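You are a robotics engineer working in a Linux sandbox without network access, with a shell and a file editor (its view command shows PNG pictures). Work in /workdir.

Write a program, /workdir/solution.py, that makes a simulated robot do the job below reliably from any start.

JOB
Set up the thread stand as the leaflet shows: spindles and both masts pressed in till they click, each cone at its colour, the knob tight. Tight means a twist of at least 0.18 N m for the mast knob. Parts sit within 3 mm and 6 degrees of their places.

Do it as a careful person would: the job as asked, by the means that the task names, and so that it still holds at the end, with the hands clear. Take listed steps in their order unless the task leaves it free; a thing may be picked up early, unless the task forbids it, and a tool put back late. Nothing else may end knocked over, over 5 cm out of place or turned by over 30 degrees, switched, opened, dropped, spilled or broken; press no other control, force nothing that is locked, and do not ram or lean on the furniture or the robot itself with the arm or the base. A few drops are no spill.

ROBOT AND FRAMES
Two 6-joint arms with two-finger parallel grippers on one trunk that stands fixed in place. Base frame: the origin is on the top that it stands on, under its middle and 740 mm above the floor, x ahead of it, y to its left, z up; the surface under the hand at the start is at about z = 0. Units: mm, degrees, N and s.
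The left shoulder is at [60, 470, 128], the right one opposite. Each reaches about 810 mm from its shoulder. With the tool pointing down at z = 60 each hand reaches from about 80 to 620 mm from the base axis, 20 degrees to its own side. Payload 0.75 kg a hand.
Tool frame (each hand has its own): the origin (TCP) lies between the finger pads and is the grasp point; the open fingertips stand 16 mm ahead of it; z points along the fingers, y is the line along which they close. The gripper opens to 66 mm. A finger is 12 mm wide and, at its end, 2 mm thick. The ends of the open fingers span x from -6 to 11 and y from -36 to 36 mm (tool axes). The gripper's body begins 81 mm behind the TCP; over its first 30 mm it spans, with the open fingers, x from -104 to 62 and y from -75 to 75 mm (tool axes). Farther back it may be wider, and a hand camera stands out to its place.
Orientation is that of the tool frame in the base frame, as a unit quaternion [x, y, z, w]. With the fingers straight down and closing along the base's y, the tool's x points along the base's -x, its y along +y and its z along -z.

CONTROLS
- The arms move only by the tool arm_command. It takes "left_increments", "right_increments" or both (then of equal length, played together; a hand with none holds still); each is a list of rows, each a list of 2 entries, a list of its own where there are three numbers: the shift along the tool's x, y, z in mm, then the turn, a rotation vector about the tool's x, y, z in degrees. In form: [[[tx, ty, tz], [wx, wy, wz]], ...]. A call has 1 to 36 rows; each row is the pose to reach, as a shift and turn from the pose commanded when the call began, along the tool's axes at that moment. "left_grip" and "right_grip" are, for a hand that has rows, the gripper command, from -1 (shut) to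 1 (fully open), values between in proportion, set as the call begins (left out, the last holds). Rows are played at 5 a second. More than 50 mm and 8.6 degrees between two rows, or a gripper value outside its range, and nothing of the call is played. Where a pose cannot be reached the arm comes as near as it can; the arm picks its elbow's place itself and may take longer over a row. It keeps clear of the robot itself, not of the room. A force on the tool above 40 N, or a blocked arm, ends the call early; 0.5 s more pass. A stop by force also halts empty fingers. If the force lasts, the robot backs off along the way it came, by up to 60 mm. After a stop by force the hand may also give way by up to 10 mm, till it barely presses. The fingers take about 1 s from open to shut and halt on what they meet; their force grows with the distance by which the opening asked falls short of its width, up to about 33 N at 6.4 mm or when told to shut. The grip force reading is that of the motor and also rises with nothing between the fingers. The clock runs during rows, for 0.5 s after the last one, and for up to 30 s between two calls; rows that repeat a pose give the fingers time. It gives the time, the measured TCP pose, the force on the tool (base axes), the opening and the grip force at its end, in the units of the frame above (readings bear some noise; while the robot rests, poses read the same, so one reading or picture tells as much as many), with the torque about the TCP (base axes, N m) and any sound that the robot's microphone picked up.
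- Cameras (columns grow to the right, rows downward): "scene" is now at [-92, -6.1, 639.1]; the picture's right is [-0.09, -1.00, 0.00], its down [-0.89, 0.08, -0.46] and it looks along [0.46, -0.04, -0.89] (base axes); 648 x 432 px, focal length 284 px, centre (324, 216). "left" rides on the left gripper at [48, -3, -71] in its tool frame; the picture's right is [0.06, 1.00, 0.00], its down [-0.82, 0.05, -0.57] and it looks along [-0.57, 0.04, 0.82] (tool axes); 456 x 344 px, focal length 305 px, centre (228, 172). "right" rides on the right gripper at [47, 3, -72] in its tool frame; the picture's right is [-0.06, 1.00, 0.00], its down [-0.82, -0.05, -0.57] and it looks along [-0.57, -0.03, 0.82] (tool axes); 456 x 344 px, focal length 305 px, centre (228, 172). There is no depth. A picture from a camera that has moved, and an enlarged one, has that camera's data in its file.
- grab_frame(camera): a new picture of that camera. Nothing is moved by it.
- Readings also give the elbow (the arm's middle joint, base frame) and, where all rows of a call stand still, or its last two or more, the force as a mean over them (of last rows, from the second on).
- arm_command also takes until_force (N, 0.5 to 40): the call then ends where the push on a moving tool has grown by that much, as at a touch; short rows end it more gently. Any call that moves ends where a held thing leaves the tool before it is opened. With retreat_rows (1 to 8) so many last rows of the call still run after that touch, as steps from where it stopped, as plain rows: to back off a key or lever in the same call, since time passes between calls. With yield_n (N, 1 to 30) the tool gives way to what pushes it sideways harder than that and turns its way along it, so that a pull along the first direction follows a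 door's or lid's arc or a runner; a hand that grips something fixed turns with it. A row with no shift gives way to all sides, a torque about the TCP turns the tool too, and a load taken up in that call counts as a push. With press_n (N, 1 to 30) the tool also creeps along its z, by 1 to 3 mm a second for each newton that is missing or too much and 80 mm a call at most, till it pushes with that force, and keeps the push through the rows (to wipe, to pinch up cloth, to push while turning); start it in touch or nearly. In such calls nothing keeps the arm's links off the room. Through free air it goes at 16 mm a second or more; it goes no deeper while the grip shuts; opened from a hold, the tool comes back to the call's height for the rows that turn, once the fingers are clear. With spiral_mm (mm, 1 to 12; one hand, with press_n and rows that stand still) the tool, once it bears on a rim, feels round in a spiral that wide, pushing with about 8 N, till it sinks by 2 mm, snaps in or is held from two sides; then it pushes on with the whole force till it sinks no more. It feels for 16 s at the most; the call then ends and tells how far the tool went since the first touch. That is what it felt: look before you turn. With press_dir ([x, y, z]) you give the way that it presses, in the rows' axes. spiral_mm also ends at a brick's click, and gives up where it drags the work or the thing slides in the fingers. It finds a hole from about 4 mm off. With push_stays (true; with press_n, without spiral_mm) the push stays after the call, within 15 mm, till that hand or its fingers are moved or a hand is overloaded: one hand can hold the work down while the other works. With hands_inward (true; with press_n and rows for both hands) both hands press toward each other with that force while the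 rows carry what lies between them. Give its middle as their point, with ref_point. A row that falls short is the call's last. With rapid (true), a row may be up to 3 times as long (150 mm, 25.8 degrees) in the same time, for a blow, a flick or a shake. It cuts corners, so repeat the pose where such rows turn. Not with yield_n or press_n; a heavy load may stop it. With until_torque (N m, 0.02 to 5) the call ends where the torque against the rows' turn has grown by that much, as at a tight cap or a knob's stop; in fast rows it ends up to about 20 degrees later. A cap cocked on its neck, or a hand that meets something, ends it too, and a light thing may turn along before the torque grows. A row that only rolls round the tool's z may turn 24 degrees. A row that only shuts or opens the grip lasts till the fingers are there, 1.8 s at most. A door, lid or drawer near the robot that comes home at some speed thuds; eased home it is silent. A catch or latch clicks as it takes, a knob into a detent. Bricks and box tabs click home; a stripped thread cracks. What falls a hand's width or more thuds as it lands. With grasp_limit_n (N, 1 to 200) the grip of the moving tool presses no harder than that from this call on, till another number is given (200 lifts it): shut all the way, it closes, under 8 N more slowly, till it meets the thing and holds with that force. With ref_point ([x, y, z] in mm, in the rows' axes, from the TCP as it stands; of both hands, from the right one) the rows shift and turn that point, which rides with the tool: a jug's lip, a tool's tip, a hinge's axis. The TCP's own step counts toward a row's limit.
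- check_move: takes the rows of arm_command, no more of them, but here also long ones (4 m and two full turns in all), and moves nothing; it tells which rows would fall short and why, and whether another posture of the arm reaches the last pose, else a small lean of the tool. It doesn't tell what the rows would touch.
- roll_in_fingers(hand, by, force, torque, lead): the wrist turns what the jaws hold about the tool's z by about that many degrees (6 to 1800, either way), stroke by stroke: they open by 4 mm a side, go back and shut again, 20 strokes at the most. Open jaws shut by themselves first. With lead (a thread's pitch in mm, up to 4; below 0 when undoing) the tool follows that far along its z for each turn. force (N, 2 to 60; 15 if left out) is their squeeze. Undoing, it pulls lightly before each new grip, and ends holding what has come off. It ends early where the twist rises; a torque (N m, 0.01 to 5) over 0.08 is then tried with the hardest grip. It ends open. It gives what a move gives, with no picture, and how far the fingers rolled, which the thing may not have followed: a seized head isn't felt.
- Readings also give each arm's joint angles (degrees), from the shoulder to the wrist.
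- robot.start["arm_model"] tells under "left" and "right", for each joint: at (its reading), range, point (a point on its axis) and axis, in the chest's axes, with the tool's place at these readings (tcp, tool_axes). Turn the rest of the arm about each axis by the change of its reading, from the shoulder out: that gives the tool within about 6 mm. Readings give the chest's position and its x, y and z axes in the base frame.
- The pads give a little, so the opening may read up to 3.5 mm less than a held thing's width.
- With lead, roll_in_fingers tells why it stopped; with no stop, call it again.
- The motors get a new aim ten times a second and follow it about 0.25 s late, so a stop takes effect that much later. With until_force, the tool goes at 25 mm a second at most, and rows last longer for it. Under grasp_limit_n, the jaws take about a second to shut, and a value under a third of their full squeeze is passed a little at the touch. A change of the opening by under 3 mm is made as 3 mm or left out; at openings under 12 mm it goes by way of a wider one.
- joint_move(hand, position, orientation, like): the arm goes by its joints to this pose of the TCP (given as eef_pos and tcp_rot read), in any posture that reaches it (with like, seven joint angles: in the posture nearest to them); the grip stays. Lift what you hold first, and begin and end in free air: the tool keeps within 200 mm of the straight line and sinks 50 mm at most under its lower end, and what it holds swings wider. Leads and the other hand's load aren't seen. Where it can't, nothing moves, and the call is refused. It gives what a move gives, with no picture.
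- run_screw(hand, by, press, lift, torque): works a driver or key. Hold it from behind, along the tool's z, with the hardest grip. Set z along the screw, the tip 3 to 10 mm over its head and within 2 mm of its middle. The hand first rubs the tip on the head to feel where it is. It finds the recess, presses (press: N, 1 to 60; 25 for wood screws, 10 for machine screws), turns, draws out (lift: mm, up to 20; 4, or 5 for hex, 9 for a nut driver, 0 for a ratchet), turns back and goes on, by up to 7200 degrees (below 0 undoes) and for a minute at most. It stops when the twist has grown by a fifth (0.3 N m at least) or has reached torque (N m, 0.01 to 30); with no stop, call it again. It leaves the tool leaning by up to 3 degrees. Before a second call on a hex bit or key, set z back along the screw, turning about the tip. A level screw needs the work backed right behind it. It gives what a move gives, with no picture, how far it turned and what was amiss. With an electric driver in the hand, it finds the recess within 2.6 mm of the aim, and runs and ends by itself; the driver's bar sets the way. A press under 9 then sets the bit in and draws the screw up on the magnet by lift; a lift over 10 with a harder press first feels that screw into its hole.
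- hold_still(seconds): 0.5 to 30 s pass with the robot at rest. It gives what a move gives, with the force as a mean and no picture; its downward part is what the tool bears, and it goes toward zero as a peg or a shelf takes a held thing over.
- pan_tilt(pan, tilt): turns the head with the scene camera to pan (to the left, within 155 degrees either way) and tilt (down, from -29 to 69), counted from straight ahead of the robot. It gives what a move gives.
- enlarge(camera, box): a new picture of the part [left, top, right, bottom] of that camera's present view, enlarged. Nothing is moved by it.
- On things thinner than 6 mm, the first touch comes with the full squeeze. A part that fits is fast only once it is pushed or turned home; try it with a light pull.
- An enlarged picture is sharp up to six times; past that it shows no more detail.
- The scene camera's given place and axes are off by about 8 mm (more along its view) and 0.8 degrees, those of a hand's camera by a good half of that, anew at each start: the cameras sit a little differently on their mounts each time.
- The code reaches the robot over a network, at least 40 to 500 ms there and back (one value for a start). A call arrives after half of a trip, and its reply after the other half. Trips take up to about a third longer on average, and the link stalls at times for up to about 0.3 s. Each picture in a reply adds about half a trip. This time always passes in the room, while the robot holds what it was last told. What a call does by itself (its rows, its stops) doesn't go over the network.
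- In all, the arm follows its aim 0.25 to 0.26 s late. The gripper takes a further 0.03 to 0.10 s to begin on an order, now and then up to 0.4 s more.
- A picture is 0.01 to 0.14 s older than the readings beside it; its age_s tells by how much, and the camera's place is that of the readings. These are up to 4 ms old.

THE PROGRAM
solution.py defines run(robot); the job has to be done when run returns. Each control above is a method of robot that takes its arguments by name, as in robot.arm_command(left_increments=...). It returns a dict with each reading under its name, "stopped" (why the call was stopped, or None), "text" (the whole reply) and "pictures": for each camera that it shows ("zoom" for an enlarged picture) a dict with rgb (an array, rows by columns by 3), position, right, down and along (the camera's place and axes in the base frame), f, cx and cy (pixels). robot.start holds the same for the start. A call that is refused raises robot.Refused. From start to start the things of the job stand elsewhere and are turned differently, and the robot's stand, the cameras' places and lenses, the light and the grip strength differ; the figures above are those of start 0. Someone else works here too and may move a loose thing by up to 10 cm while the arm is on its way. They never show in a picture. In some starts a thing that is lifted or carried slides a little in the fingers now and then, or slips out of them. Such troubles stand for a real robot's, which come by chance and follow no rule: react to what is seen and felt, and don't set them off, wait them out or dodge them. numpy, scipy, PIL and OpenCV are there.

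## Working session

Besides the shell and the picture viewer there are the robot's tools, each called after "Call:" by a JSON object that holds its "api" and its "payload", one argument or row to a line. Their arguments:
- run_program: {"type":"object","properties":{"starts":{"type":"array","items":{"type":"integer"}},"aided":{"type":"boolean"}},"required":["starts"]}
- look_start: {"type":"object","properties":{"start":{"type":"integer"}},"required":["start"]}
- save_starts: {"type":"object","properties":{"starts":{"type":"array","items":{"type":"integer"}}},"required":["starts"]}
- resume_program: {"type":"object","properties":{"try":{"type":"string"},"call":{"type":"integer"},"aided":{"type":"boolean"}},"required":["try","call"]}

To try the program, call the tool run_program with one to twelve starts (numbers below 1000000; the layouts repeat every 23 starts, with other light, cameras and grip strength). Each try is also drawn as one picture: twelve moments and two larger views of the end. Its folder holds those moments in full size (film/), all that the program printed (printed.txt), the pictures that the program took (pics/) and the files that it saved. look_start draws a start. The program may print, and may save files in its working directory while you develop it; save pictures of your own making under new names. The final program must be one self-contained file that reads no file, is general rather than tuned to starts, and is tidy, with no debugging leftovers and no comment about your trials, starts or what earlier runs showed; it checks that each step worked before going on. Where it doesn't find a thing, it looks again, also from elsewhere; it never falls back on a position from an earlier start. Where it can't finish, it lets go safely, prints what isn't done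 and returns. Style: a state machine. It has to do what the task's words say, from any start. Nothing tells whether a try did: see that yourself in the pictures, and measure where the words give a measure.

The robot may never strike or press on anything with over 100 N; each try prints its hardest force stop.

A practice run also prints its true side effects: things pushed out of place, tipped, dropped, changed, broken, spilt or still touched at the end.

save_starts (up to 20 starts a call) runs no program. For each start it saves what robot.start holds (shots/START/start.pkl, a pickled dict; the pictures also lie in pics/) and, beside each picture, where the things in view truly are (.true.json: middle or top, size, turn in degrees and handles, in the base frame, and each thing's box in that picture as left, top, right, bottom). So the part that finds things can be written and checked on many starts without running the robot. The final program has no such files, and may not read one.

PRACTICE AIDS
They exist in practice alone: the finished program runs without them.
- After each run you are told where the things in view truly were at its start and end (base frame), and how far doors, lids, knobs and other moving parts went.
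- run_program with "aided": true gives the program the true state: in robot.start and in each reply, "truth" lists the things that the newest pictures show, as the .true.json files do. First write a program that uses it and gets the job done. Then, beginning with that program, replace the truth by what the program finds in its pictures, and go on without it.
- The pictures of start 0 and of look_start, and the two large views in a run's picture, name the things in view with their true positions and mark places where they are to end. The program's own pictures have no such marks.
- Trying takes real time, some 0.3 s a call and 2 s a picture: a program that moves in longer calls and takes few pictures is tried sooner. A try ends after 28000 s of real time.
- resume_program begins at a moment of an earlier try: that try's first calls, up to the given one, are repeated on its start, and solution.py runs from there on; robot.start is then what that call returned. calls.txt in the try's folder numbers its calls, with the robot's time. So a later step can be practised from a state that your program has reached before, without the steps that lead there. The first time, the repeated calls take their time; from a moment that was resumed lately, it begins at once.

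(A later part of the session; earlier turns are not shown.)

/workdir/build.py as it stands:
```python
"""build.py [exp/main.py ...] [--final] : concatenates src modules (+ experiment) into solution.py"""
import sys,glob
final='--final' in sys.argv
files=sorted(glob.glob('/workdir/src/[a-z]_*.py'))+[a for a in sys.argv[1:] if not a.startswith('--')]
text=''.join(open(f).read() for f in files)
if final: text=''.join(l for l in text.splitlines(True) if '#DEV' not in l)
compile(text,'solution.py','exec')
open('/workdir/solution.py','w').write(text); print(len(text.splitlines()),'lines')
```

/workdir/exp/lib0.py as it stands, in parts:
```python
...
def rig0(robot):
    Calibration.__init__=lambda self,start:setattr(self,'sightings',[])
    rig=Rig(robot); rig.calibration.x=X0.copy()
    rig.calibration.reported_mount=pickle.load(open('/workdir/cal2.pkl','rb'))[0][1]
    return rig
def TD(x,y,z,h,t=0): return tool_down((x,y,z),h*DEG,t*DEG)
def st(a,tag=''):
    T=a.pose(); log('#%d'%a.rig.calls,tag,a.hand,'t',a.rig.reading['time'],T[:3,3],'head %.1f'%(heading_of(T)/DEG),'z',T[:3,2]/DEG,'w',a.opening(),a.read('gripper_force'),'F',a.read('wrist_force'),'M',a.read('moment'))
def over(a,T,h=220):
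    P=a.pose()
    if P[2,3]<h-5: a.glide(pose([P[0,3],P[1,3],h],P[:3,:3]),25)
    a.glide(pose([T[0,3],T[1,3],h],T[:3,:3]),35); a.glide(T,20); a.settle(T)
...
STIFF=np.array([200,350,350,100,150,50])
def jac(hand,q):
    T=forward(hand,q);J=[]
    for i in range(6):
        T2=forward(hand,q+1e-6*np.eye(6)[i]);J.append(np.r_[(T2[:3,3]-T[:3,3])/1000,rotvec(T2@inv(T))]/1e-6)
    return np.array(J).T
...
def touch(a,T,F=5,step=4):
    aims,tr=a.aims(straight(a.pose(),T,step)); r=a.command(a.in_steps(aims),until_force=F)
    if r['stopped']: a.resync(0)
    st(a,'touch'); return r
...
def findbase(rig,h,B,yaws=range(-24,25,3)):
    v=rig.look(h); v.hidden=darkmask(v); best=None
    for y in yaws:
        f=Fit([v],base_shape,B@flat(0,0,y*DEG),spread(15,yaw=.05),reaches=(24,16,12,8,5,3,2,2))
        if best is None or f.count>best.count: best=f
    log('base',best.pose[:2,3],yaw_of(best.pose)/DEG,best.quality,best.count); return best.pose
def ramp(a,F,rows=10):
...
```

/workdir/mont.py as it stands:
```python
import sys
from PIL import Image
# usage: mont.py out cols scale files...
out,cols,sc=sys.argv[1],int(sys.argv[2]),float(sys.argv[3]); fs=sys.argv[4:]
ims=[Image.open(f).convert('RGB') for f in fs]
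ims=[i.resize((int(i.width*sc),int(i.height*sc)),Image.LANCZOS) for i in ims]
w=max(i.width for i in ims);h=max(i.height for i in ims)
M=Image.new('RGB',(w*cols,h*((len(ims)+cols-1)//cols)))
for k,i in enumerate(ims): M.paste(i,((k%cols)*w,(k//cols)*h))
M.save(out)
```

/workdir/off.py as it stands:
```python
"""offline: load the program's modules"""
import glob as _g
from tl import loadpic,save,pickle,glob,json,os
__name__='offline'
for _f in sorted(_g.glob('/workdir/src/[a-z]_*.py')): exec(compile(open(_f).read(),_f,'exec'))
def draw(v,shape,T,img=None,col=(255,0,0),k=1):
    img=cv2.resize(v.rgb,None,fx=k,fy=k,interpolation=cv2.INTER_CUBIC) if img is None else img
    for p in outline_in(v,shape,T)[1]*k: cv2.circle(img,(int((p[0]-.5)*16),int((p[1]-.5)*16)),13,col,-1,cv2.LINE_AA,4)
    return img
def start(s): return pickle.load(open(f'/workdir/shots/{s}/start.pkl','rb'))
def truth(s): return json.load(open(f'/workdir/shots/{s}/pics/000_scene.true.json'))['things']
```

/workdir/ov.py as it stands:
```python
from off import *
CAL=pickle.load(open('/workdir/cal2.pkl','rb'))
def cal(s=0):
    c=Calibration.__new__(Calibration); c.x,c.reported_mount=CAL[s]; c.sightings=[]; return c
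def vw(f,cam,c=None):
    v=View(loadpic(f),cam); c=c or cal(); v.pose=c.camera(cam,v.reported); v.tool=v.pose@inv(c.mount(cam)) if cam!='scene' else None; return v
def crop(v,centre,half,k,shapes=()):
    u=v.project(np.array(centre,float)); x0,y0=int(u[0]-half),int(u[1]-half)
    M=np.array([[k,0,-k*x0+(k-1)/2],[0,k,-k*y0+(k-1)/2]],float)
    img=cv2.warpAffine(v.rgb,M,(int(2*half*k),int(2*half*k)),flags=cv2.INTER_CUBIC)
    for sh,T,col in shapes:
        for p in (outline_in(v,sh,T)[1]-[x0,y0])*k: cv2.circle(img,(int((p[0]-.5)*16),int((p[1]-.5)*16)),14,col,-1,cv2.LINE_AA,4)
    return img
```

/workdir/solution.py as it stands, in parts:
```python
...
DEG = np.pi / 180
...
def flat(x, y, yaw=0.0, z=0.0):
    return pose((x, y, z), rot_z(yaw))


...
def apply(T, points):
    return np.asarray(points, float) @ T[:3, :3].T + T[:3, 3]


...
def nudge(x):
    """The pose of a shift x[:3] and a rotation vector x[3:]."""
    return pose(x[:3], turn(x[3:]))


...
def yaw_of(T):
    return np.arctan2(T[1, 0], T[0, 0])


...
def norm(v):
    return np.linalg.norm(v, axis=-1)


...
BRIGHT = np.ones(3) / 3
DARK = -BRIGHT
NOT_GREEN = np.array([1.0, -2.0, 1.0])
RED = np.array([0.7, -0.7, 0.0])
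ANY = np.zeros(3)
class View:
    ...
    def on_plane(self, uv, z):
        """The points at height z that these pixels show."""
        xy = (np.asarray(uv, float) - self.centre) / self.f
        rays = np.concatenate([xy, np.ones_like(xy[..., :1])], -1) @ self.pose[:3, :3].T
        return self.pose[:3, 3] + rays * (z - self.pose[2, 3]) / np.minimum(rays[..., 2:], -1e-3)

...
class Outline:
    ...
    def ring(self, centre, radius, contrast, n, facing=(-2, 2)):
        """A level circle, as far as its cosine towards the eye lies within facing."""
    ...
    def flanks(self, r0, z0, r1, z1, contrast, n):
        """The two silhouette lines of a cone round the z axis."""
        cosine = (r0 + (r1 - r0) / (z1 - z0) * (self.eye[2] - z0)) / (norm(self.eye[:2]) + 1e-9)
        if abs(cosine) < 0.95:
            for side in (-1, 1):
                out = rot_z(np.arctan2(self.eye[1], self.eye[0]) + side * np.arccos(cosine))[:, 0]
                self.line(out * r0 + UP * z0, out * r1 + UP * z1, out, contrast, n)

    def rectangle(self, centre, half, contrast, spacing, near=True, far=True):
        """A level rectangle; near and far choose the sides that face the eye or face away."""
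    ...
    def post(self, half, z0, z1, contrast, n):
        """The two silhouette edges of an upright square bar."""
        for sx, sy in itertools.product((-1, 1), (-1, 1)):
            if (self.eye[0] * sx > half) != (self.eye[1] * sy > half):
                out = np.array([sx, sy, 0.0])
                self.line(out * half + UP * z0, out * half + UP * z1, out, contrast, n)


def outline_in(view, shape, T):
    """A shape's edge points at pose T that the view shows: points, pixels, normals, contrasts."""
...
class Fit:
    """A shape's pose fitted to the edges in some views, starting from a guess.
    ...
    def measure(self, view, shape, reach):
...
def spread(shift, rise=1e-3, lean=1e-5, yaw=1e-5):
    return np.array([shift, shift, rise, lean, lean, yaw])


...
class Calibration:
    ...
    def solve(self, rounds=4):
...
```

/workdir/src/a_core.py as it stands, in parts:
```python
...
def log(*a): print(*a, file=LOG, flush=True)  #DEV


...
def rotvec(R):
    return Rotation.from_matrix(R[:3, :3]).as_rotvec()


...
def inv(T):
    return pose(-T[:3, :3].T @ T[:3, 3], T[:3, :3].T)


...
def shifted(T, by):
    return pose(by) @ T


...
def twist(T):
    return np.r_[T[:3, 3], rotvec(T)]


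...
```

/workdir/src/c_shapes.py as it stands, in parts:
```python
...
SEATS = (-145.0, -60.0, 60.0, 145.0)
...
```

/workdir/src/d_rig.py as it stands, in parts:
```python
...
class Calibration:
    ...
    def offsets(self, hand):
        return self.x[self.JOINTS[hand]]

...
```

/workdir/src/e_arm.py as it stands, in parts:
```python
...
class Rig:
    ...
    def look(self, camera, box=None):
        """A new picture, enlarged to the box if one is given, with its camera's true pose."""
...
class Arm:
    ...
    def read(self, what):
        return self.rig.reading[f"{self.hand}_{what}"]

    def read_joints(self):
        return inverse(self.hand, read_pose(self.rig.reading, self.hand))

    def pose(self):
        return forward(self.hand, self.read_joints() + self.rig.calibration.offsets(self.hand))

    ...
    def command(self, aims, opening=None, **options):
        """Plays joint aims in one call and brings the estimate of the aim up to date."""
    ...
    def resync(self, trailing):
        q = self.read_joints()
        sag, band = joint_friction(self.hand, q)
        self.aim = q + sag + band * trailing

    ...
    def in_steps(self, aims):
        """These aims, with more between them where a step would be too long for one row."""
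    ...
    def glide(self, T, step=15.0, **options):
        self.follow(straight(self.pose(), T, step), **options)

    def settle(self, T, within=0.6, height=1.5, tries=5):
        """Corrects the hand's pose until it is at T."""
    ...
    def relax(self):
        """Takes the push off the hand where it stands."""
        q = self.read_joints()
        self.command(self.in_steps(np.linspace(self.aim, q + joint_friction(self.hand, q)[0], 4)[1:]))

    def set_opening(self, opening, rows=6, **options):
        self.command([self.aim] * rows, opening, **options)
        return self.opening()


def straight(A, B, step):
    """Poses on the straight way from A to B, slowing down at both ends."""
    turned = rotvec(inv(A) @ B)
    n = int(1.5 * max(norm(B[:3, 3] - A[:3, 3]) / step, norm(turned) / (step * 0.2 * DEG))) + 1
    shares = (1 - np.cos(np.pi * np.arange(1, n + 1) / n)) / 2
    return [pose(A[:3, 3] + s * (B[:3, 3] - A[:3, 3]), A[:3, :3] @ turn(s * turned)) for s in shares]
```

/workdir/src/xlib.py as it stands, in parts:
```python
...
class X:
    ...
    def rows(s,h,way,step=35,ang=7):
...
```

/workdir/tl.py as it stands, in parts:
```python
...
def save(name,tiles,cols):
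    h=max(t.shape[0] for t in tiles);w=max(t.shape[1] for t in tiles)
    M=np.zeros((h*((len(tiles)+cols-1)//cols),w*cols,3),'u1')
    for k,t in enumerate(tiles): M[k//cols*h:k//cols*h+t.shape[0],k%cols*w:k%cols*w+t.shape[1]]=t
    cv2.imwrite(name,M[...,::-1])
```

View /workdir/view/m1.png

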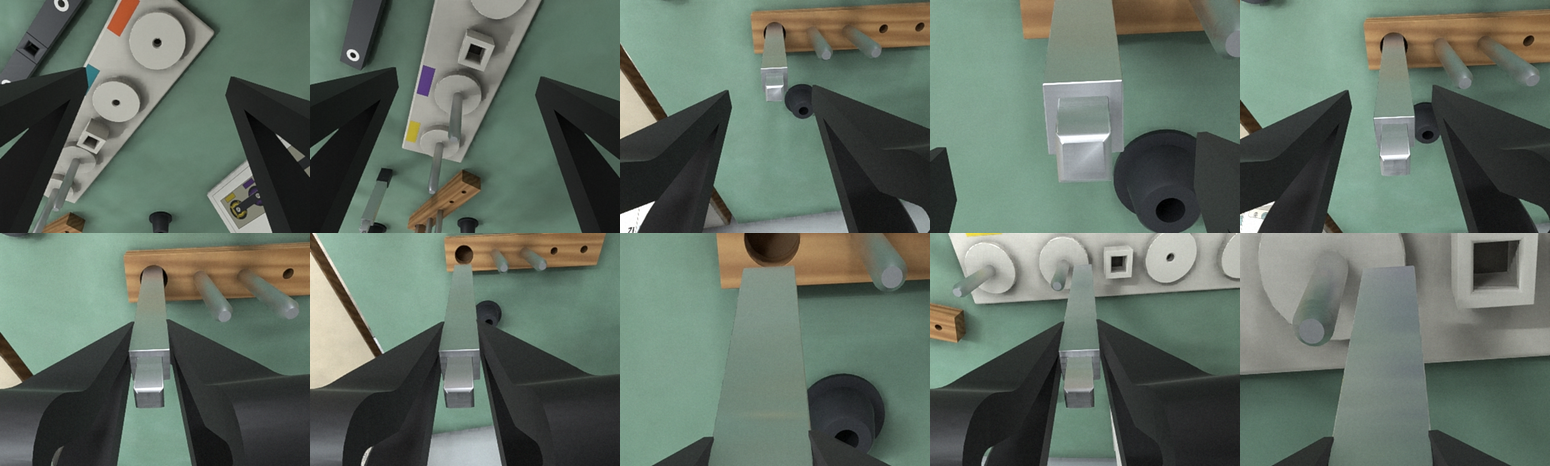

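```bash
cd /workdir
cat > t_geo2.py <<'E'
from ov import *
def geofit(items,shape,G,free,reaches=(10,8,5,3,3,2,2)):
    """items: [ [views, T, spread] ]; shared params G"""
    for reach in reaches:
        A=[];b=[];n=len(free)
        for k,(views,T,sp) in enumerate(items):
            for v in views:
                sh=lambda o:shape(o,G); f=Fit.__new__(Fit);f.pose=T;rows=f.measure(v,sh,reach)
                P,uv,nr,con=outline_in(v,sh,T);Jg=[]
                for p in free:
                    G[p]+=1e-4;u2=outline_in(v,sh,T)[1];G[p]-=1e-4
                    Jg.append(((u2-uv)*nr).sum(1)/1e-4 if len(u2)==len(uv) else np.zeros(len(uv)))
                R=np.zeros((len(rows),n+6*len(items)));R[:,:n]=np.array(Jg).T*2;R[:,n+6*k:n+6*k+6]=rows[:,:6]*sp
                w=(rows[:,7]>.02)/(1+(rows[:,6]/max(reach/2,1))**2);A.append(R*w[:,None]);b.append(rows[:,6]*w)
        A=np.vstack(A);b=np.concatenate(b);z=np.linalg.solve(A.T@A+np.eye(A.shape[1]),A.T@b)
        for p,d in zip(free,z*2):G[p]+=d
        for k,it in enumerate(items): it[1]=it[1]@nudge(z[n+6*k:n+6*k+6]*it[2])
    print({k:round(float(a),2) for k,a in G.items()},'rms',np.std(b-A@z).round(2),[np.r_[it[1][:3,3],yaw_of(it[1])/DEG] for it in items])
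def show(items,shape,G,z,half):
    t=[]
    for views,T,sp in items:
        for v in views:
            d=norm(v.pose[:3,3]-apply(T,(0,0,z)));h=half*v.f/d;t.append(crop(v,apply(T,(0,0,z)),h,190/h,[(lambda o:shape(o,G),T,(255,0,0))]))
    return t
A='runs/007_start0/pics/';Bp='runs/014_start0/pics/';C='runs/012_start0/pics/';D='runs/009_start0/pics/'
def at(v,uv,z,yaw=0,z0=0): p=v.on_plane(uv,z);return flat(p[0],p[1],yaw*DEG,z0)
S=spread(3,yaw=.05);S0=spread(3);t=[]
def mast(o,G):
    o.rectangle((0,0,G['zs']),(G['h'],G['h']),NOT_GREEN,2,far=False);o.rectangle((0,0,158),(G['t'],G['t']),NOT_GREEN,1.5);o.post(G['h'],G['zs']-25,G['zs'],ANY,8)
v=vw(Bp+'182_zoom.png','right');v2=vw(A+'020_zoom.png','right');G=dict(zs=146,h=7.6,t=4.7)
it=[[[v,vw(Bp+'181_right.png','right'),vw(Bp+'186_right.png','right')],at(v,(226,237),162,-101,4),S],[[v2],at(v2,(221,268),162,-100,4),S]]
geofit(it,mast,G,list(G));t+=show(it,mast,G,150,16)
def holder(o,G):
    o.ring((0,0,32),G['ri'],DARK,16);o.ring((0,0,32),G['rt'],DARK,32,(-2,-.3));o.ring((0,0,32),G['rt'],BRIGHT,32,(0,2));o.ring((0,0,G['zf']),G['rf'],DARK,40,(-.2,2))
v=vw(A+'029_zoom.png','right');v2=vw(C+'106_right.png','right');G=dict(ri=6.7,rt=15,rf=24,zf=0)
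it=[[[v],at(v,(243,246),32),S0],[[v2,vw(C+'112_right.png','right')],at(v2,(226,120),32),S0]]
geofit(it,holder,G,list(G));t+=show(it,holder,G,16,34)
def knob(o,G):
    o.ring((0,0,G['z']-G['c']),G['r'],RED,32,(-2,-.1));o.ring((0,0,G['zb']),G['r'],RED,32,(.2,2));o.ring((0,0,G['z']),G['r']-G['c'],ANY,32)
v=vw(A+'034_zoom.png','right');G=dict(r=14,z=18,c=1.5,zb=1);it=[[[v],at(v,(226,133),18),S0]];geofit(it,knob,G,['r','c','zb']);t+=show(it,knob,G,10,24)
def cone(o,G):
    o.ring((0,0,95),G['ro'],BRIGHT,28,(-2,0));o.ring((0,0,95),G['ri'],DARK,24);o.flanks(G['rb'],0,G['rt'],G['zt'],ANY,16);o.ring((0,0,G['zt']),G['rt'],ANY,32,(-2,-.5));o.ring((0,0,G['zb']),G['rb'],ANY,32,(.5,2));o.ring((0,0,G['z1']),G['ro'],BRIGHT,28,(.5,2))
v=vw(A+'045_zoom.png','left');v2=vw(C+'138_left.png','left');G=dict(ro=13,ri=10,rb=28,rt=22,zt=84,zb=2,z1=87)
it=[[[v],at(v,(186,219),95),S0],[[v2,vw(C+'144_left.png','left')],at(v2,(228,92),95),S0]];geofit(it,cone,G,list(G));t+=show(it,cone,G,65,48)
def ext(o,G):
    o.rectangle((0,0,G['zs']),(G['h'],G['h']),NOT_GREEN,2,far=False);o.post(G['h'],G['zs']-25,G['zs'],ANY,8);o.rectangle((0,0,G['zt']),(G['t'],G['t']),ANY,1.5,far=False);o.ring((0,0,114),G['r'],NOT_GREEN,16,(-2,0));o.rectangle((0,0,G['zv']),(9.5,9.5),DARK,3,far=False)
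v=vw(A+'024_zoom.png','right');G=dict(zs=92,h=7.6,t=4.7,zt=104,r=3,zv=0);it=[[[v],at(v,(229,228),115,-77),S]];geofit(it,ext,G,['zs','zt','r']);t+=show(it,ext,G,85,24)
save('view/m1.png',t,4)
E
python3 t_geo2.py
```

```text
{'zs': 140.57, 'h': 7.94, 't': 4.99} rms 0.3 [array([ 340.13, -415.74,    4.  , -101.41]), array([ 340.  , -415.69,    4.  , -100.72])]
{'ri': 6.36, 'rt': 13.7, 'rf': 23.78, 'zf': 0.4} rms 0.37 [array([ 151.73, -181.45,    0.  ,    0.  ]), array([ 151.72, -181.56,   -0.  ,    0.  ])]
{'r': 15.01, 'z': 18.0, 'c': 1.94, 'zb': 0.68} rms 0.15 [array([ 165.96, -373.69,    0.  ,    0.  ])]
{'ro': 12.79, 'ri': 8.79, 'rb': 30.74, 'rt': 21.33, 'zt': 82.82, 'zb': 16.23, 'z1': 87.81} rms 0.35 [array([265.54, 284.99,   0.  ,   0.  ]), array([265.46, 284.67,   0.  ,  -0.  ])]
{'zs': 90.21, 'h': 7.6, 't': 4.7, 'zt': 104.12, 'r': 3.16, 'zv': 0.0} rms 0.27 [array([ 236.25, -305.13,    0.  ,  -76.6 ])]
```

View /workdir/view/m1.png

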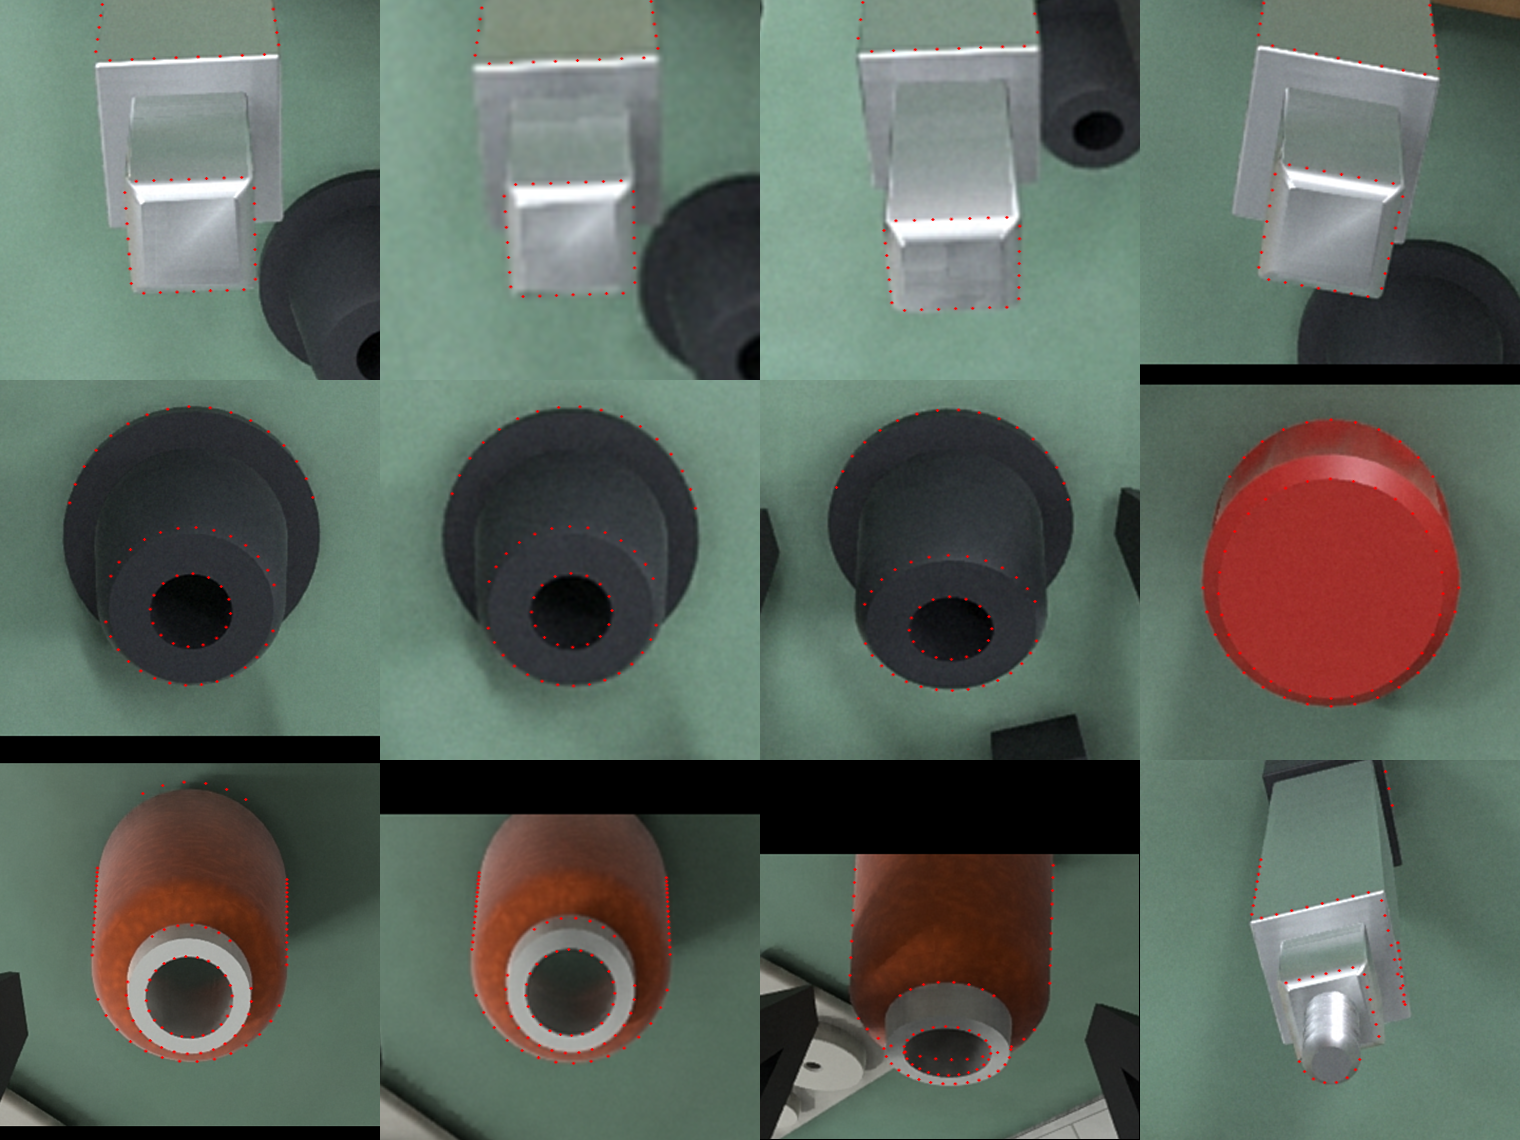

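```bash
cd /workdir; cat > exp/e6.py <<'E'
def presshome(R,T,top):
    P=pose([T[0,3],T[1,3],top+16+12],T[:3,:3]); R.glide(P,10); R.set_opening(0); R.settle(P)
    R.glide(shifted(P,(0,0,-10.5)),3); st(R,'over top'); R.rig.look('right')
    aim=R.aim
    for F in (15,10,6,4,3):
        r=ramp(R,F,6) if F==15 else more(R,F)
        if 'heard' in r or r['stopped']: break
    R.relax(); R.glide(shifted(P,(0,0,5)),6); st(R,'off')
def more(a,F,rows=4):
    q=a.read_joints(); J=jac(a.hand,q+a.rig.calibration.offsets(a.hand)); f=a.read('wrist_force')
    aim=a.aim+J.T@np.r_[.5*f[0],.5*f[1],-F,0,0,0]/STIFF
    r=a.command(list(np.linspace(a.aim,aim,rows+1)[1:])+[aim]*2)
    if r['stopped']: a.resync(0)
    st(a,'more %g'%F); log('     ',{k:v for k,v in r.items() if not k.startswith(('left','right','chest','head p','text','pict','time'))}); return r
def run(robot):
    rig=rig0(robot); L,R=rig.arms['left'],rig.arms['right']
    B=findbase(rig,'right',flat(275.5,-36.5,-84*DEG),[0]); hd=yaw_of(B)/DEG+90
    G=inv(pose((-.63,0,0)))
    R.glide(TD(B[0,3],B[1,3],215,hd)@G,10); T=TD(B[0,3],B[1,3],39+133.8+6,hd)@G; R.glide(T,6); R.settle(T)
    B=findbase(rig,'right',B,[0]); rig.look('right',[152,30,304,145]); T=TD(B[0,3],B[1,3],39+133.8+3,hd)@G; R.settle(T); st(R)
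    touch(R,shifted(T,(0,0,-40)),6,3); rig.look('right')
    R.relax(); R.set_opening(36); z=R.pose()[2,3]; st(R,'open')
    presshome(R,TD(B[0,3],B[1,3],0,hd),z-133.8+158)
    top=z-133.8+158
    R.set_opening(40)
    G=TD(236.25,-305.13,88,-76.6+90); over(R,shifted(G,(0,0,60)),220); rig.look('right'); rig.look('right',[152,40,304,155]); R.glide(G,10); R.settle(G); R.set_opening(0); st(R,'ext'); rig.look('right')
    T=TD(B[0,3],B[1,3],top+88+12,hd); over(R,T,275); st(R); rig.look('right'); rig.look('right',[152,30,304,145])
    R.glide(shifted(T,(0,0,-9)),4); R.settle(shifted(T,(0,0,-9)))
    touch(R,shifted(T,(0,0,-40)),6,3); rig.look('right')
    R.relax(); R.set_opening(36); z=R.pose()[2,3]; st(R,'open')
    presshome(R,TD(B[0,3],B[1,3],0,hd),z-88+115)
    rig.look('right')
    R.set_opening(50)
    over(R,TD(171,42,60,85),240); rig.look('right'); rig.look('right',[152,40,304,155])
    log(B.tolist())
E
python3 build.py exp/lib0.py exp/e6.py
```

```text
729 lines
```

Call:
{"api": "resume_program", "payload": {
  "try": "014_start0",
  "call": 162
}}

```text
start 0: the program crashed; ended at 322 s after 40 calls; force stops 0; side effects: mast top is still touched; picture: runs/015_start0/film.png
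truly, at the start (base frame, mm): thread stand base middle [294.0, -5.0, 20.0], turned -90.0 degrees; cone holder middle [444.0, -402.0, 16.0], turned 111.0 degrees; overlock cone middle [271.0, 283.0, 48.0], turned -175.0 degrees; cone holder middle [156.0, -182.0, 16.0], turned -148.0 degrees; overlock cone middle [40.0, 164.0, 48.0], turned -158.0 degrees; cone holder middle [509.0, -138.0, 16.0], turned 128.0 degrees; overlock cone middle [347.0, 401.0, 48.0], turned -19.0 degrees; cone holder middle [261.0, -520.0, 16.0], turned 113.0 degrees; overlock cone middle [163.0, 339.0, 48.0], turned -9.0 degrees; thread guide bar middle [175.0, 41.0, 7.0], turned 85.0 degrees; spindle middle [370.0, -265.0, 59.0], turned -100.0 degrees; spindle middle [363.0, -302.0, 59.0], turned -100.0 degrees; spindle middle [356.0, -340.0, 59.0], turned -100.0 degrees; spindle middle [349.0, -377.0, 59.0], turned -100.0 degrees; lower mast middle [342.0, -416.0, 83.0], turned -100.0 degrees; mast extension middle [240.0, -306.0, 58.0], turned -77.0 degrees
truly, at the end (base frame, mm): thread stand base middle [276.0, -38.0, 20.0], turned -84.0 degrees; cone holder middle [444.0, -402.0, 16.0], turned 111.0 degrees; overlock cone middle [271.0, 283.0, 48.0], turned -175.0 degrees; cone holder middle [156.0, -182.0, 16.0], turned -148.0 degrees; overlock cone middle [40.0, 164.0, 48.0], turned -158.0 degrees; cone holder middle [509.0, -138.0, 16.0], turned 128.0 degrees; overlock cone middle [347.0, 401.0, 48.0], turned -19.0 degrees; cone holder middle [261.0, -520.0, 16.0], turned 113.0 degrees; overlock cone middle [163.0, 339.0, 48.0], turned -9.0 degrees; thread guide bar middle [175.0, 41.0, 7.0], turned 85.0 degrees; spindle middle [286.0, -97.0, 56.0], turned -115.0 degrees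; spindle middle [295.0, -182.0, 56.0], turned -112.0 degrees; spindle middle [357.0, -340.0, 59.0], turned -101.0 degrees; spindle middle [350.0, -377.0, 59.0], turned -101.0 degrees; lower mast middle [280.0, -38.0, 91.0], turned -84.0 degrees; mast extension middle [280.0, -36.0, 246.0], turned -84.0 degrees
Traceback (most recent call last):
  File "solution.py", line 721, in run
    T=TD(B[0,3],B[1,3],top+88+12,hd); over(R,T,275); st(R); rig.look('right'); rig.look('right',[152,30,304,145])
                                      ~~~~^^^^^^^^^
  File "solution.py", line 649, in over
    a.glide(pose([T[0,3],T[1,3],h],T[:3,:3]),35); a.glide(T,20); a.settle(T)
                                                  ~~~~~~~^^^^^^
  File "solution.py", line 591, in glide
    self.follow(straight(self.pose(), T, step), **options)
    ~~~~~~~~~~~^^^^^^^^^^^^^^^^^^^^^^^^^^^^^^^^^^^^^^^^^^^
  File "solution.py", line 572, in follow
    aims, trailing = self.aims(poses[:30])
                     ~~~~~~~~~^^^^^^^^^^^^
  File "solution.py", line 544, in aims
    raise Setback("a pose is out of reach")
<run_path>.Setback: a pose is out of reach
```

```bash
cd /workdir; D=$(ls -d runs/*|tail -1); echo $D; grep -v -e settle -e ^left -e ^right -e ^chest $D/log.txt; ls $D/pics/*.png | xargs -n1 basename | tr '\n' ' '; python3 mont.py view/m1.png 5 0.6 $(ls $D/pics/*.png | tail -n 15); tail -2 $D/calls.txt
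```

```text
runs/015_start0
base [275.3  -36.05] -83.79782505407093 0.8238341968911918 159
base [275.37 -36.09] -83.77056941822308 0.7794871794871795 152
#11  right t 272.1 [274.4  -36.53 178.04] head 6.2 z [  0.07   0.14 -57.3 ] w 15.3 33.5 F [3.2, 6.3, 0.0] M [-0.05, 0.0, -0.01]
      #12 arm_command ["stopped in row 8 (right hand): the force on the tool changed by as much as was asked; the commanded pose now lies on the row's line, as far along as the tool got"]
#12 touch right t 274.5 [274.43 -37.9  169.25] head 6.1 z [  0.07   0.03 -57.3 ] w 15.3 32.3 F [-1.8, -1.2, -2.9] M [0.27, -0.09, -0.01]
#15 open right t 277.9 [273.44 -38.52 172.38] head 6.2 z [  0.09  -0.32 -57.29] w 36.3 0.0 F [-1.1, -2.8, -2.1] M [0.08, -0.02, 0.02]
#20 over top right t 286.8 [275.5  -35.74 213.35] head 6.4 z [  0.3   -0.07 -57.29] w 0.0 24.3 F [3.3, 6.1, 1.1] M [-0.1, 0.11, -0.02]
#22 ramp 15 right t 289.1 [276.41 -34.89 198.32] head 6.1 z [ -0.22  -1.36 -57.28] w 0.0 24.5 F [-1.9, -2.7, -1.2] M [0.1, -0.03, -0.04]
      {'stopped': None, 'stops so far': '2, the hardest at 40 N'}
#23 more 10 right t 290.9 [276.22 -35.07 188.29] head 6.0 z [ -0.86  -2.64 -57.23] w 0.0 24.8 F [-1.6, -4.3, -2.4] M [0.12, -0.05, 0.03]
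      {'stopped': None, 'stops so far': '2, the hardest at 40 N'}
#24 more 6 right t 292.6 [275.83 -35.47 186.8 ] head 6.0 z [ -0.96  -2.87 -57.22] w 0.0 24.6 F [-1.1, -0.9, 4.9] M [0.01, -0.01, -0.03]
      {'stopped': None, 'stops so far': '2, the hardest at 40 N'}
#25 more 4 right t 294.4 [275.33 -35.88 186.71] head 6.0 z [ -1.29  -3.23 -57.19] w 0.0 24.8 F [-1.7, -1.5, 7.4] M [0.03, -0.04, 0.0]
      {'stopped': None, 'stops so far': '2, the hardest at 40 N'}
#26 more 3 right t 296.2 [275.33 -35.28 186.3 ] head 6.1 z [ -1.3  -3.  -57.2] w 0.0 24.2 F [0.8, 1.0, 13.3] M [0.01, -0.02, 0.01]
      {'stopped': None, 'stops so far': '2, the hardest at 40 N'}
#28 off right t 300.4 [273.92 -35.9  229.82] head 6.1 z [ -0.28  -0.2  -57.29] w 0.0 24.0 F [1.1, 1.9, -0.7] M [0.03, -0.08, -0.01]
#37 ext right t 315.3 [ 235.86 -304.8    87.62] head 13.1 z [ -0.22  -0.15 -57.3 ] w 15.0 32.6 F [-1.1, -2.2, 5.6] M [0.02, 0.0, 0.02]
197_zoom.png 198_right.png 203_right.png 204_zoom.png 212_right.png 220_right.png 234_right.png 235_zoom.png 239_right.png 201 318.5 s arm_command
202 321.7 s arm_command
```

View /workdir/view/m1.png

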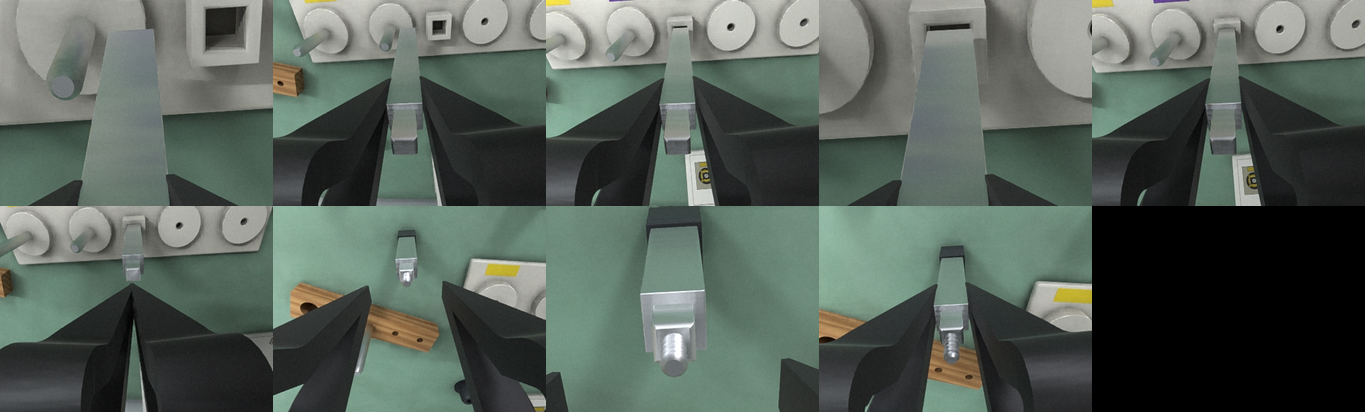

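```bash
cd /workdir
python3 - <<'E'
s=open('exp/e6.py').read()
i=s.index('def run(')
s=s[:i].replace("for F in (15,10,6,4,3)","for F in (15,6,5,4,3,3,2,2)")
s+='''def lower(a,T,depths):
    for d in depths:
        aims,_=a.aims(straight(a.pose(),shifted(T,(0,0,-d)),4)); a.command(a.in_steps(aims)+aims[-1:]); st(a,'lower to %.1f'%(T[2,3]-d))
        if a.pose()[2,3]-(T[2,3]-d)>5: break
'''
open('exp/lib0.py','a').write(s)
E
cat > exp/e7.py <<'E'
def run(robot):
    rig=rig0(robot); L,R=rig.arms['left'],rig.arms['right']
    B=flat(275.37,-36.09,-83.77*DEG); hd=yaw_of(B)/DEG+90
    presshome(R,TD(B[0,3],B[1,3],0,hd),170)
    R.set_opening(40)
    G=TD(236.25,-305.13,80,-76.6+90); over(R,shifted(G,(0,0,60)),230); R.glide(G,10); R.settle(G); R.set_opening(0); st(R,'ext'); rig.look('right'); g=R.pose()[2,3]
    T=TD(B[0,3],B[1,3],170+g+14,hd); over(R,T,268); st(R); rig.look('right'); rig.look('right',[152,30,304,145])
    T=shifted(T,(0,0,-11)); R.glide(T,4); R.settle(T)
    lower(R,T,(9,16,22,27)); rig.look('right')
    R.relax(); R.set_opening(36); z=R.pose()[2,3]; st(R,'open')
    presshome(R,TD(B[0,3],B[1,3],0,hd),z-g+115-4)
    rig.look('right')
    R.set_opening(50); R.glide(TD(190,-60,285,40),20)
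    over(R,TD(171,35,60,85),240); rig.look('right'); rig.look('right',[152,40,304,155])
E
python3 build.py exp/lib0.py exp/e7.py
```

```text
726 lines
```

Call:
{"api": "resume_program", "payload": {
  "try": "015_start0",
  "call": 190
}}

```text
start 0: the program crashed; ended at 361 s after 41 calls; force stops 0; side effects: none; picture: runs/016_start0/film.png
truly, at the start (base frame, mm): thread stand base middle [294.0, -5.0, 20.0], turned -90.0 degrees; cone holder middle [444.0, -402.0, 16.0], turned 111.0 degrees; overlock cone middle [271.0, 283.0, 48.0], turned -175.0 degrees; cone holder middle [156.0, -182.0, 16.0], turned -148.0 degrees; overlock cone middle [40.0, 164.0, 48.0], turned -158.0 degrees; cone holder middle [509.0, -138.0, 16.0], turned 128.0 degrees; overlock cone middle [347.0, 401.0, 48.0], turned -19.0 degrees; cone holder middle [261.0, -520.0, 16.0], turned 113.0 degrees; overlock cone middle [163.0, 339.0, 48.0], turned -9.0 degrees; thread guide bar middle [175.0, 41.0, 7.0], turned 85.0 degrees; spindle middle [370.0, -265.0, 59.0], turned -100.0 degrees; spindle middle [363.0, -302.0, 59.0], turned -100.0 degrees; spindle middle [356.0, -340.0, 59.0], turned -100.0 degrees; spindle middle [349.0, -377.0, 59.0], turned -100.0 degrees; lower mast middle [342.0, -416.0, 83.0], turned -100.0 degrees; mast extension middle [240.0, -306.0, 58.0], turned -77.0 degrees
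truly, at the end (base frame, mm): thread stand base middle [276.0, -38.0, 20.0], turned -84.0 degrees; cone holder middle [444.0, -402.0, 16.0], turned 111.0 degrees; overlock cone middle [271.0, 283.0, 48.0], turned -175.0 degrees; cone holder middle [156.0, -182.0, 16.0], turned -148.0 degrees; overlock cone middle [40.0, 164.0, 48.0], turned -158.0 degrees; cone holder middle [509.0, -138.0, 16.0], turned 128.0 degrees; overlock cone middle [347.0, 401.0, 48.0], turned -19.0 degrees; cone holder middle [261.0, -520.0, 16.0], turned 113.0 degrees; overlock cone middle [163.0, 339.0, 48.0], turned -9.0 degrees; thread guide bar middle [175.0, 41.0, 7.0], turned 85.0 degrees; spindle middle [286.0, -97.0, 56.0], turned -115.0 degrees; spindle middle [295.0, -182.0, 56.0], turned -112.0 degrees; spindle middle [357.0, -340.0, 59.0], turned -101.0 degrees; spindle middle [350.0, -377.0, 59.0], turned -101.0 degrees; lower mast middle [280.0, -37.0, 90.0], turned -84.0 degrees; mast extension middle [280.0, -37.0, 210.0], turned -84.0 degrees
Traceback (most recent call last):
  File "solution.py", line 723, in run
    presshome(R,TD(B[0,3],B[1,3],0,hd),z-g+115-4)
    ~~~~~~~~~^^^^^^^^^^^^^^^^^^^^^^^^^^^^^^^^^^^^
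  File "solution.py", line 696, in presshome
    P=pose([T[0,3],T[1,3],top+16+12],T[:3,:3]); R.glide(P,10); R.set_opening(0); R.settle(P)
                                                ~~~~~~~^^^^^^
  File "solution.py", line 591, in glide
    self.follow(straight(self.pose(), T, step), **options)
    ~~~~~~~~~~~^^^^^^^^^^^^^^^^^^^^^^^^^^^^^^^^^^^^^^^^^^^
  File "solution.py", line 572, in follow
    aims, trailing = self.aims(poses[:30])
                     ~~~~~~~~~^^^^^^^^^^^^
  File "solution.py", line 544, in aims
    raise Setback("a pose is out of reach")
<run_path>.Setback: a pose is out of reach
```

```bash
cd /workdir; D=$(ls -d runs/*|tail -1); echo $D; grep -v -e settle -e ^left -e ^right -e ^chest -e "'stopped': None, 'stops" $D/log.txt; ls $D/pics/*.png | xargs -n1 basename | tr '\n' ' '; python3 mont.py view/m1.png 4 0.6 $(ls $D/pics/*.png | tail -n 8); tail -2 $D/calls.txt
```

```text
runs/016_start0
#5 over top right t 308.1 [277.05 -36.56 191.34] head 6.2 z [  0.06   0.14 -57.3 ] w 0.0 24.5 F [2.4, 5.0, 2.5] M [-0.11, 0.02, 0.03]
#7 ramp 15 right t 310.4 [277.74 -35.25 186.51] head 6.0 z [ -0.18   0.36 -57.29] w 0.0 24.3 F [-0.4, -1.1, 12.5] M [-0.12, -0.03, -0.01]
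#8 more 6 right t 312.1 [277.94 -34.94 186.32] head 6.0 z [ -0.06   0.36 -57.29] w 0.0 24.1 F [1.2, 2.5, 20.0] M [-0.14, 0.12, 0.01]
      #9 arm_command ['heard: snap']
#9 more 5 right t 313.9 [277.84 -35.14 185.42] head 6.0 z [ -0.06   0.36 -57.29] w 0.0 24.3 F [-0.3, -0.5, 22.1] M [-0.01, 0.02, -0.02]
      {'stopped': None, 'heard': 'snap', 'stops so far': '2, the hardest at 40 N'}
#11 off right t 316.8 [276.85 -37.68 197.48] head 6.1 z [ -0.02  -0.55 -57.29] w 0.0 24.7 F [-2.3, -4.1, -2.1] M [0.12, 0.02, 0.01]
#23 ext right t 337.4 [ 236.61 -304.23   81.58] head 13.7 z [  0.07   0.24 -57.3 ] w 15.0 32.8 F [1.2, 1.3, 0.5] M [0.01, 0.04, 0.01]
#28  right t 346.0 [275.39 -36.48 265.33] head 6.4 z [ -0.01   0.29 -57.3 ] w 15.0 32.8 F [3.3, 6.8, 2.9] M [-0.1, 0.02, 0.0]
#35 lower to 245.6 right t 353.1 [274.73 -36.05 247.68] head 6.3 z [  0.03   0.16 -57.3 ] w 15.0 33.4 F [2.7, 7.2, 3.3] M [-0.07, 0.02, 0.0]
#36 lower to 238.6 right t 354.7 [275.07 -35.92 239.5 ] head 6.3 z [ -0.07   0.04 -57.3 ] w 15.0 32.9 F [1.7, 7.1, 1.8] M [0.0, 0.07, 0.03]
#37 lower to 232.6 right t 356.1 [275.   -35.91 233.11] head 6.3 z [ -0.07   0.03 -57.3 ] w 15.0 32.8 F [2.8, 6.4, 1.4] M [-0.09, 0.09, 0.04]
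#38 lower to 227.6 right t 357.4 [274.73 -36.61 233.08] head 6.3 z [  0.03   0.49 -57.29] w 15.0 33.2 F [3.0, 5.9, 4.0] M [-0.07, 0.12, -0.01]
#41 open right t 360.7 [274.62 -36.81 236.37] head 6.3 z [  0.13   0.73 -57.29] w 36.0 0.1 F [0.8, 0.7, 0.8] M [-0.05, 0.0, 0.01]
236_right.png 255_right.png 261_right.png 262_zoom.png 271_right.png 230 358.7 s arm_command
231 360.7 s arm_command
```

View /workdir/view/m1.png

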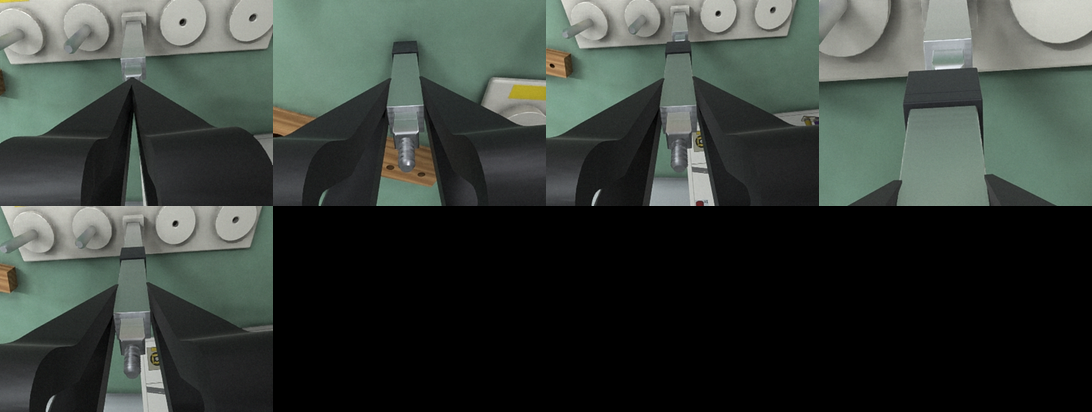

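```bash
cd /workdir; python3 - <<'E'
s=open('t_geo2.py').read()
open('geo.py','w').write(s[:s.index('def mast(')])
E
cat > t1.py <<'E'
from geo import *
def bar(o,G):
    o.rectangle((0,0,14),(160,G['w']),DARK,8,near=False);o.rectangle((0,0,G['zb']),(160,G['w']),DARK,8,far=False)
    for x in (-G['e2'],-G['e1'],G['e1'],G['e2']): o.ring((x,0,G['ze']),G['re'],BRIGHT,12);o.ring((x,0,G['ze']),G['ri'],DARK,8)
v=vw(A+'038_right.png','right');z=vw(A+'039_zoom.png','right');G=dict(w=12,zb=0,e1=60,e2=145,re=6,ri=3,ze=15)
it=[[[v,z,vw(C+'106_right.png','right'),vw(C+'112_right.png','right')],at(z,(284,194),14,85),S]]
geofit(it,bar,G,list(G));T=it[0][1]
def hole(o): o.rectangle((0,0,14),(7.5,7.5),ANY,2);o.rectangle((0,0,11.5),(5.3,5.3),ANY,2);bar(o,G)
t=[crop(z,apply(T,(0,0,14)),150,1.25,[(hole,T,(255,0,0))]),crop(v,apply(T,(0,0,14)),170,1.1,[(hole,T,(255,0,0))]),crop(it[0][0][3],apply(T,(-130,0,14)),60,3.1,[(hole,T,(255,0,0))])]
save('view/m1.png',t,3)
E
python3 t1.py
```

```text
{'w': 11.55, 'zb': 1.63, 'e1': 59.69, 'e2': 144.36, 're': 6.91, 'ri': 2.83, 'ze': 14.74} rms 0.28 [array([170.24,  41.41,   0.  ,  85.1 ])]
```

View /workdir/view/m1.png

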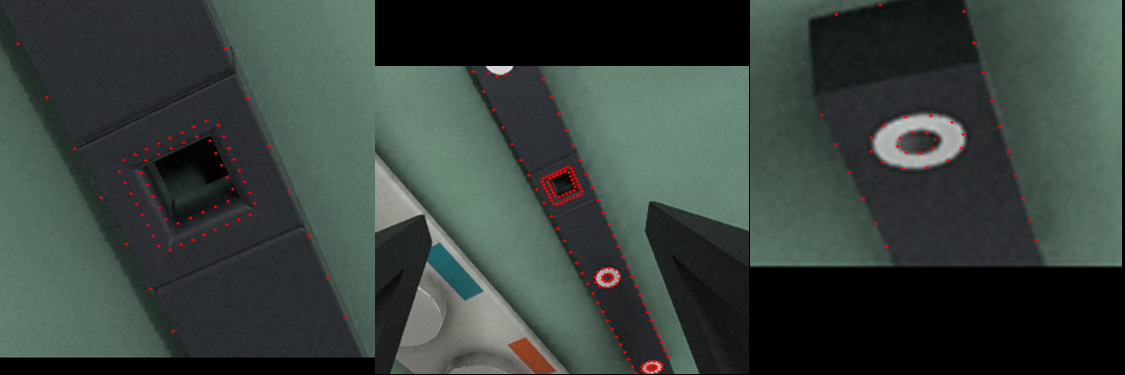

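```bash
cd /workdir; cat > exp/e8.py <<'E'
def bar(o):
    o.rectangle((0,0,14),(160,11.6),DARK,8,near=False)
    for x in SEATS: o.ring((x,0,14.7),6.9,BRIGHT,12);o.ring((x,0,14.7),2.8,DARK,8)
def run(robot):
    rig=rig0(robot); L,R=rig.arms['left'],rig.arms['right']
    B=flat(275.37,-36.09,-83.77*DEG); hd=yaw_of(B)/DEG+90
    P=TD(B[0,3],B[1,3],243.5+16+4,hd); R.glide(P,6); R.settle(P); R.set_opening(0,grasp_limit_n=8,rows=8); st(R,'tenon'); rig.look('right')
    for F in (15,6,5,4,3,3,2,2):
        r=ramp(R,F,6) if F==15 else more(R,F)
        if 'heard' in r or r['stopped']: break
    R.relax(); R.set_opening(50,grasp_limit_n=200); st(R,'open'); rig.look('right')
    R.glide(TD(200,-50,272,10),15)
    G=TD(170.24,41.41,19,85.1); over(R,shifted(G,(0,0,50)),210); R.glide(G,8); R.settle(G); rig.look('right'); R.set_opening(0); st(R,'bar')
    def inhand(guess):
        v=rig.look('right'); f=Fit([v],bar,guess,spread(3,3,.03,.03)); H=inv(R.pose())@f.pose; log('in hand',twist(H)[:3],rotvec(H@inv(inv(R.pose())@guess))/DEG,f.quality); return H
    H=inhand(flat(170.24,41.41,85.1*DEG))
    R.glide(TD(180,-50,150,90),15); H=inhand(R.pose()@H)
    R.glide(TD(200,-60,281,96),15)
    T=flat(B[0,3],B[1,3],yaw_of(B)+np.pi,266.5+2)@inv(H); R.glide(T,8); R.settle(T); st(R); H=inhand(R.pose()@H); rig.look('right',[152,100,304,215])
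    T=flat(B[0,3],B[1,3],yaw_of(B)+np.pi,268)@inv(H); R.settle(T)
    lower(R,T,(8,14,20,26,30)); rig.look('right'); R.relax(); R.set_opening(50); st(R,'open'); rig.look('right',[152,100,304,215])
    R.glide(shifted(R.pose(),(0,0,18)),6); rig.look('right')
    R.glide(TD(200,-150,290,60),15)
    G=TD(165.96,-373.69,19,40); over(R,shifted(G,(0,0,50)),200); rig.look('right'); R.glide(G,8); R.settle(G); R.set_opening(0); st(R,'knob'); rig.look('right')
    R.glide(TD(200,-300,150,60),20); R.glide(TD(220,-150,290,60),20)
    T=TD(B[0,3],B[1,3],266.5+19+1.5,60); R.glide(T,10); R.settle(T); st(R); rig.look('right')
E
python3 build.py exp/lib0.py exp/e8.py
```

```text
738 lines
```

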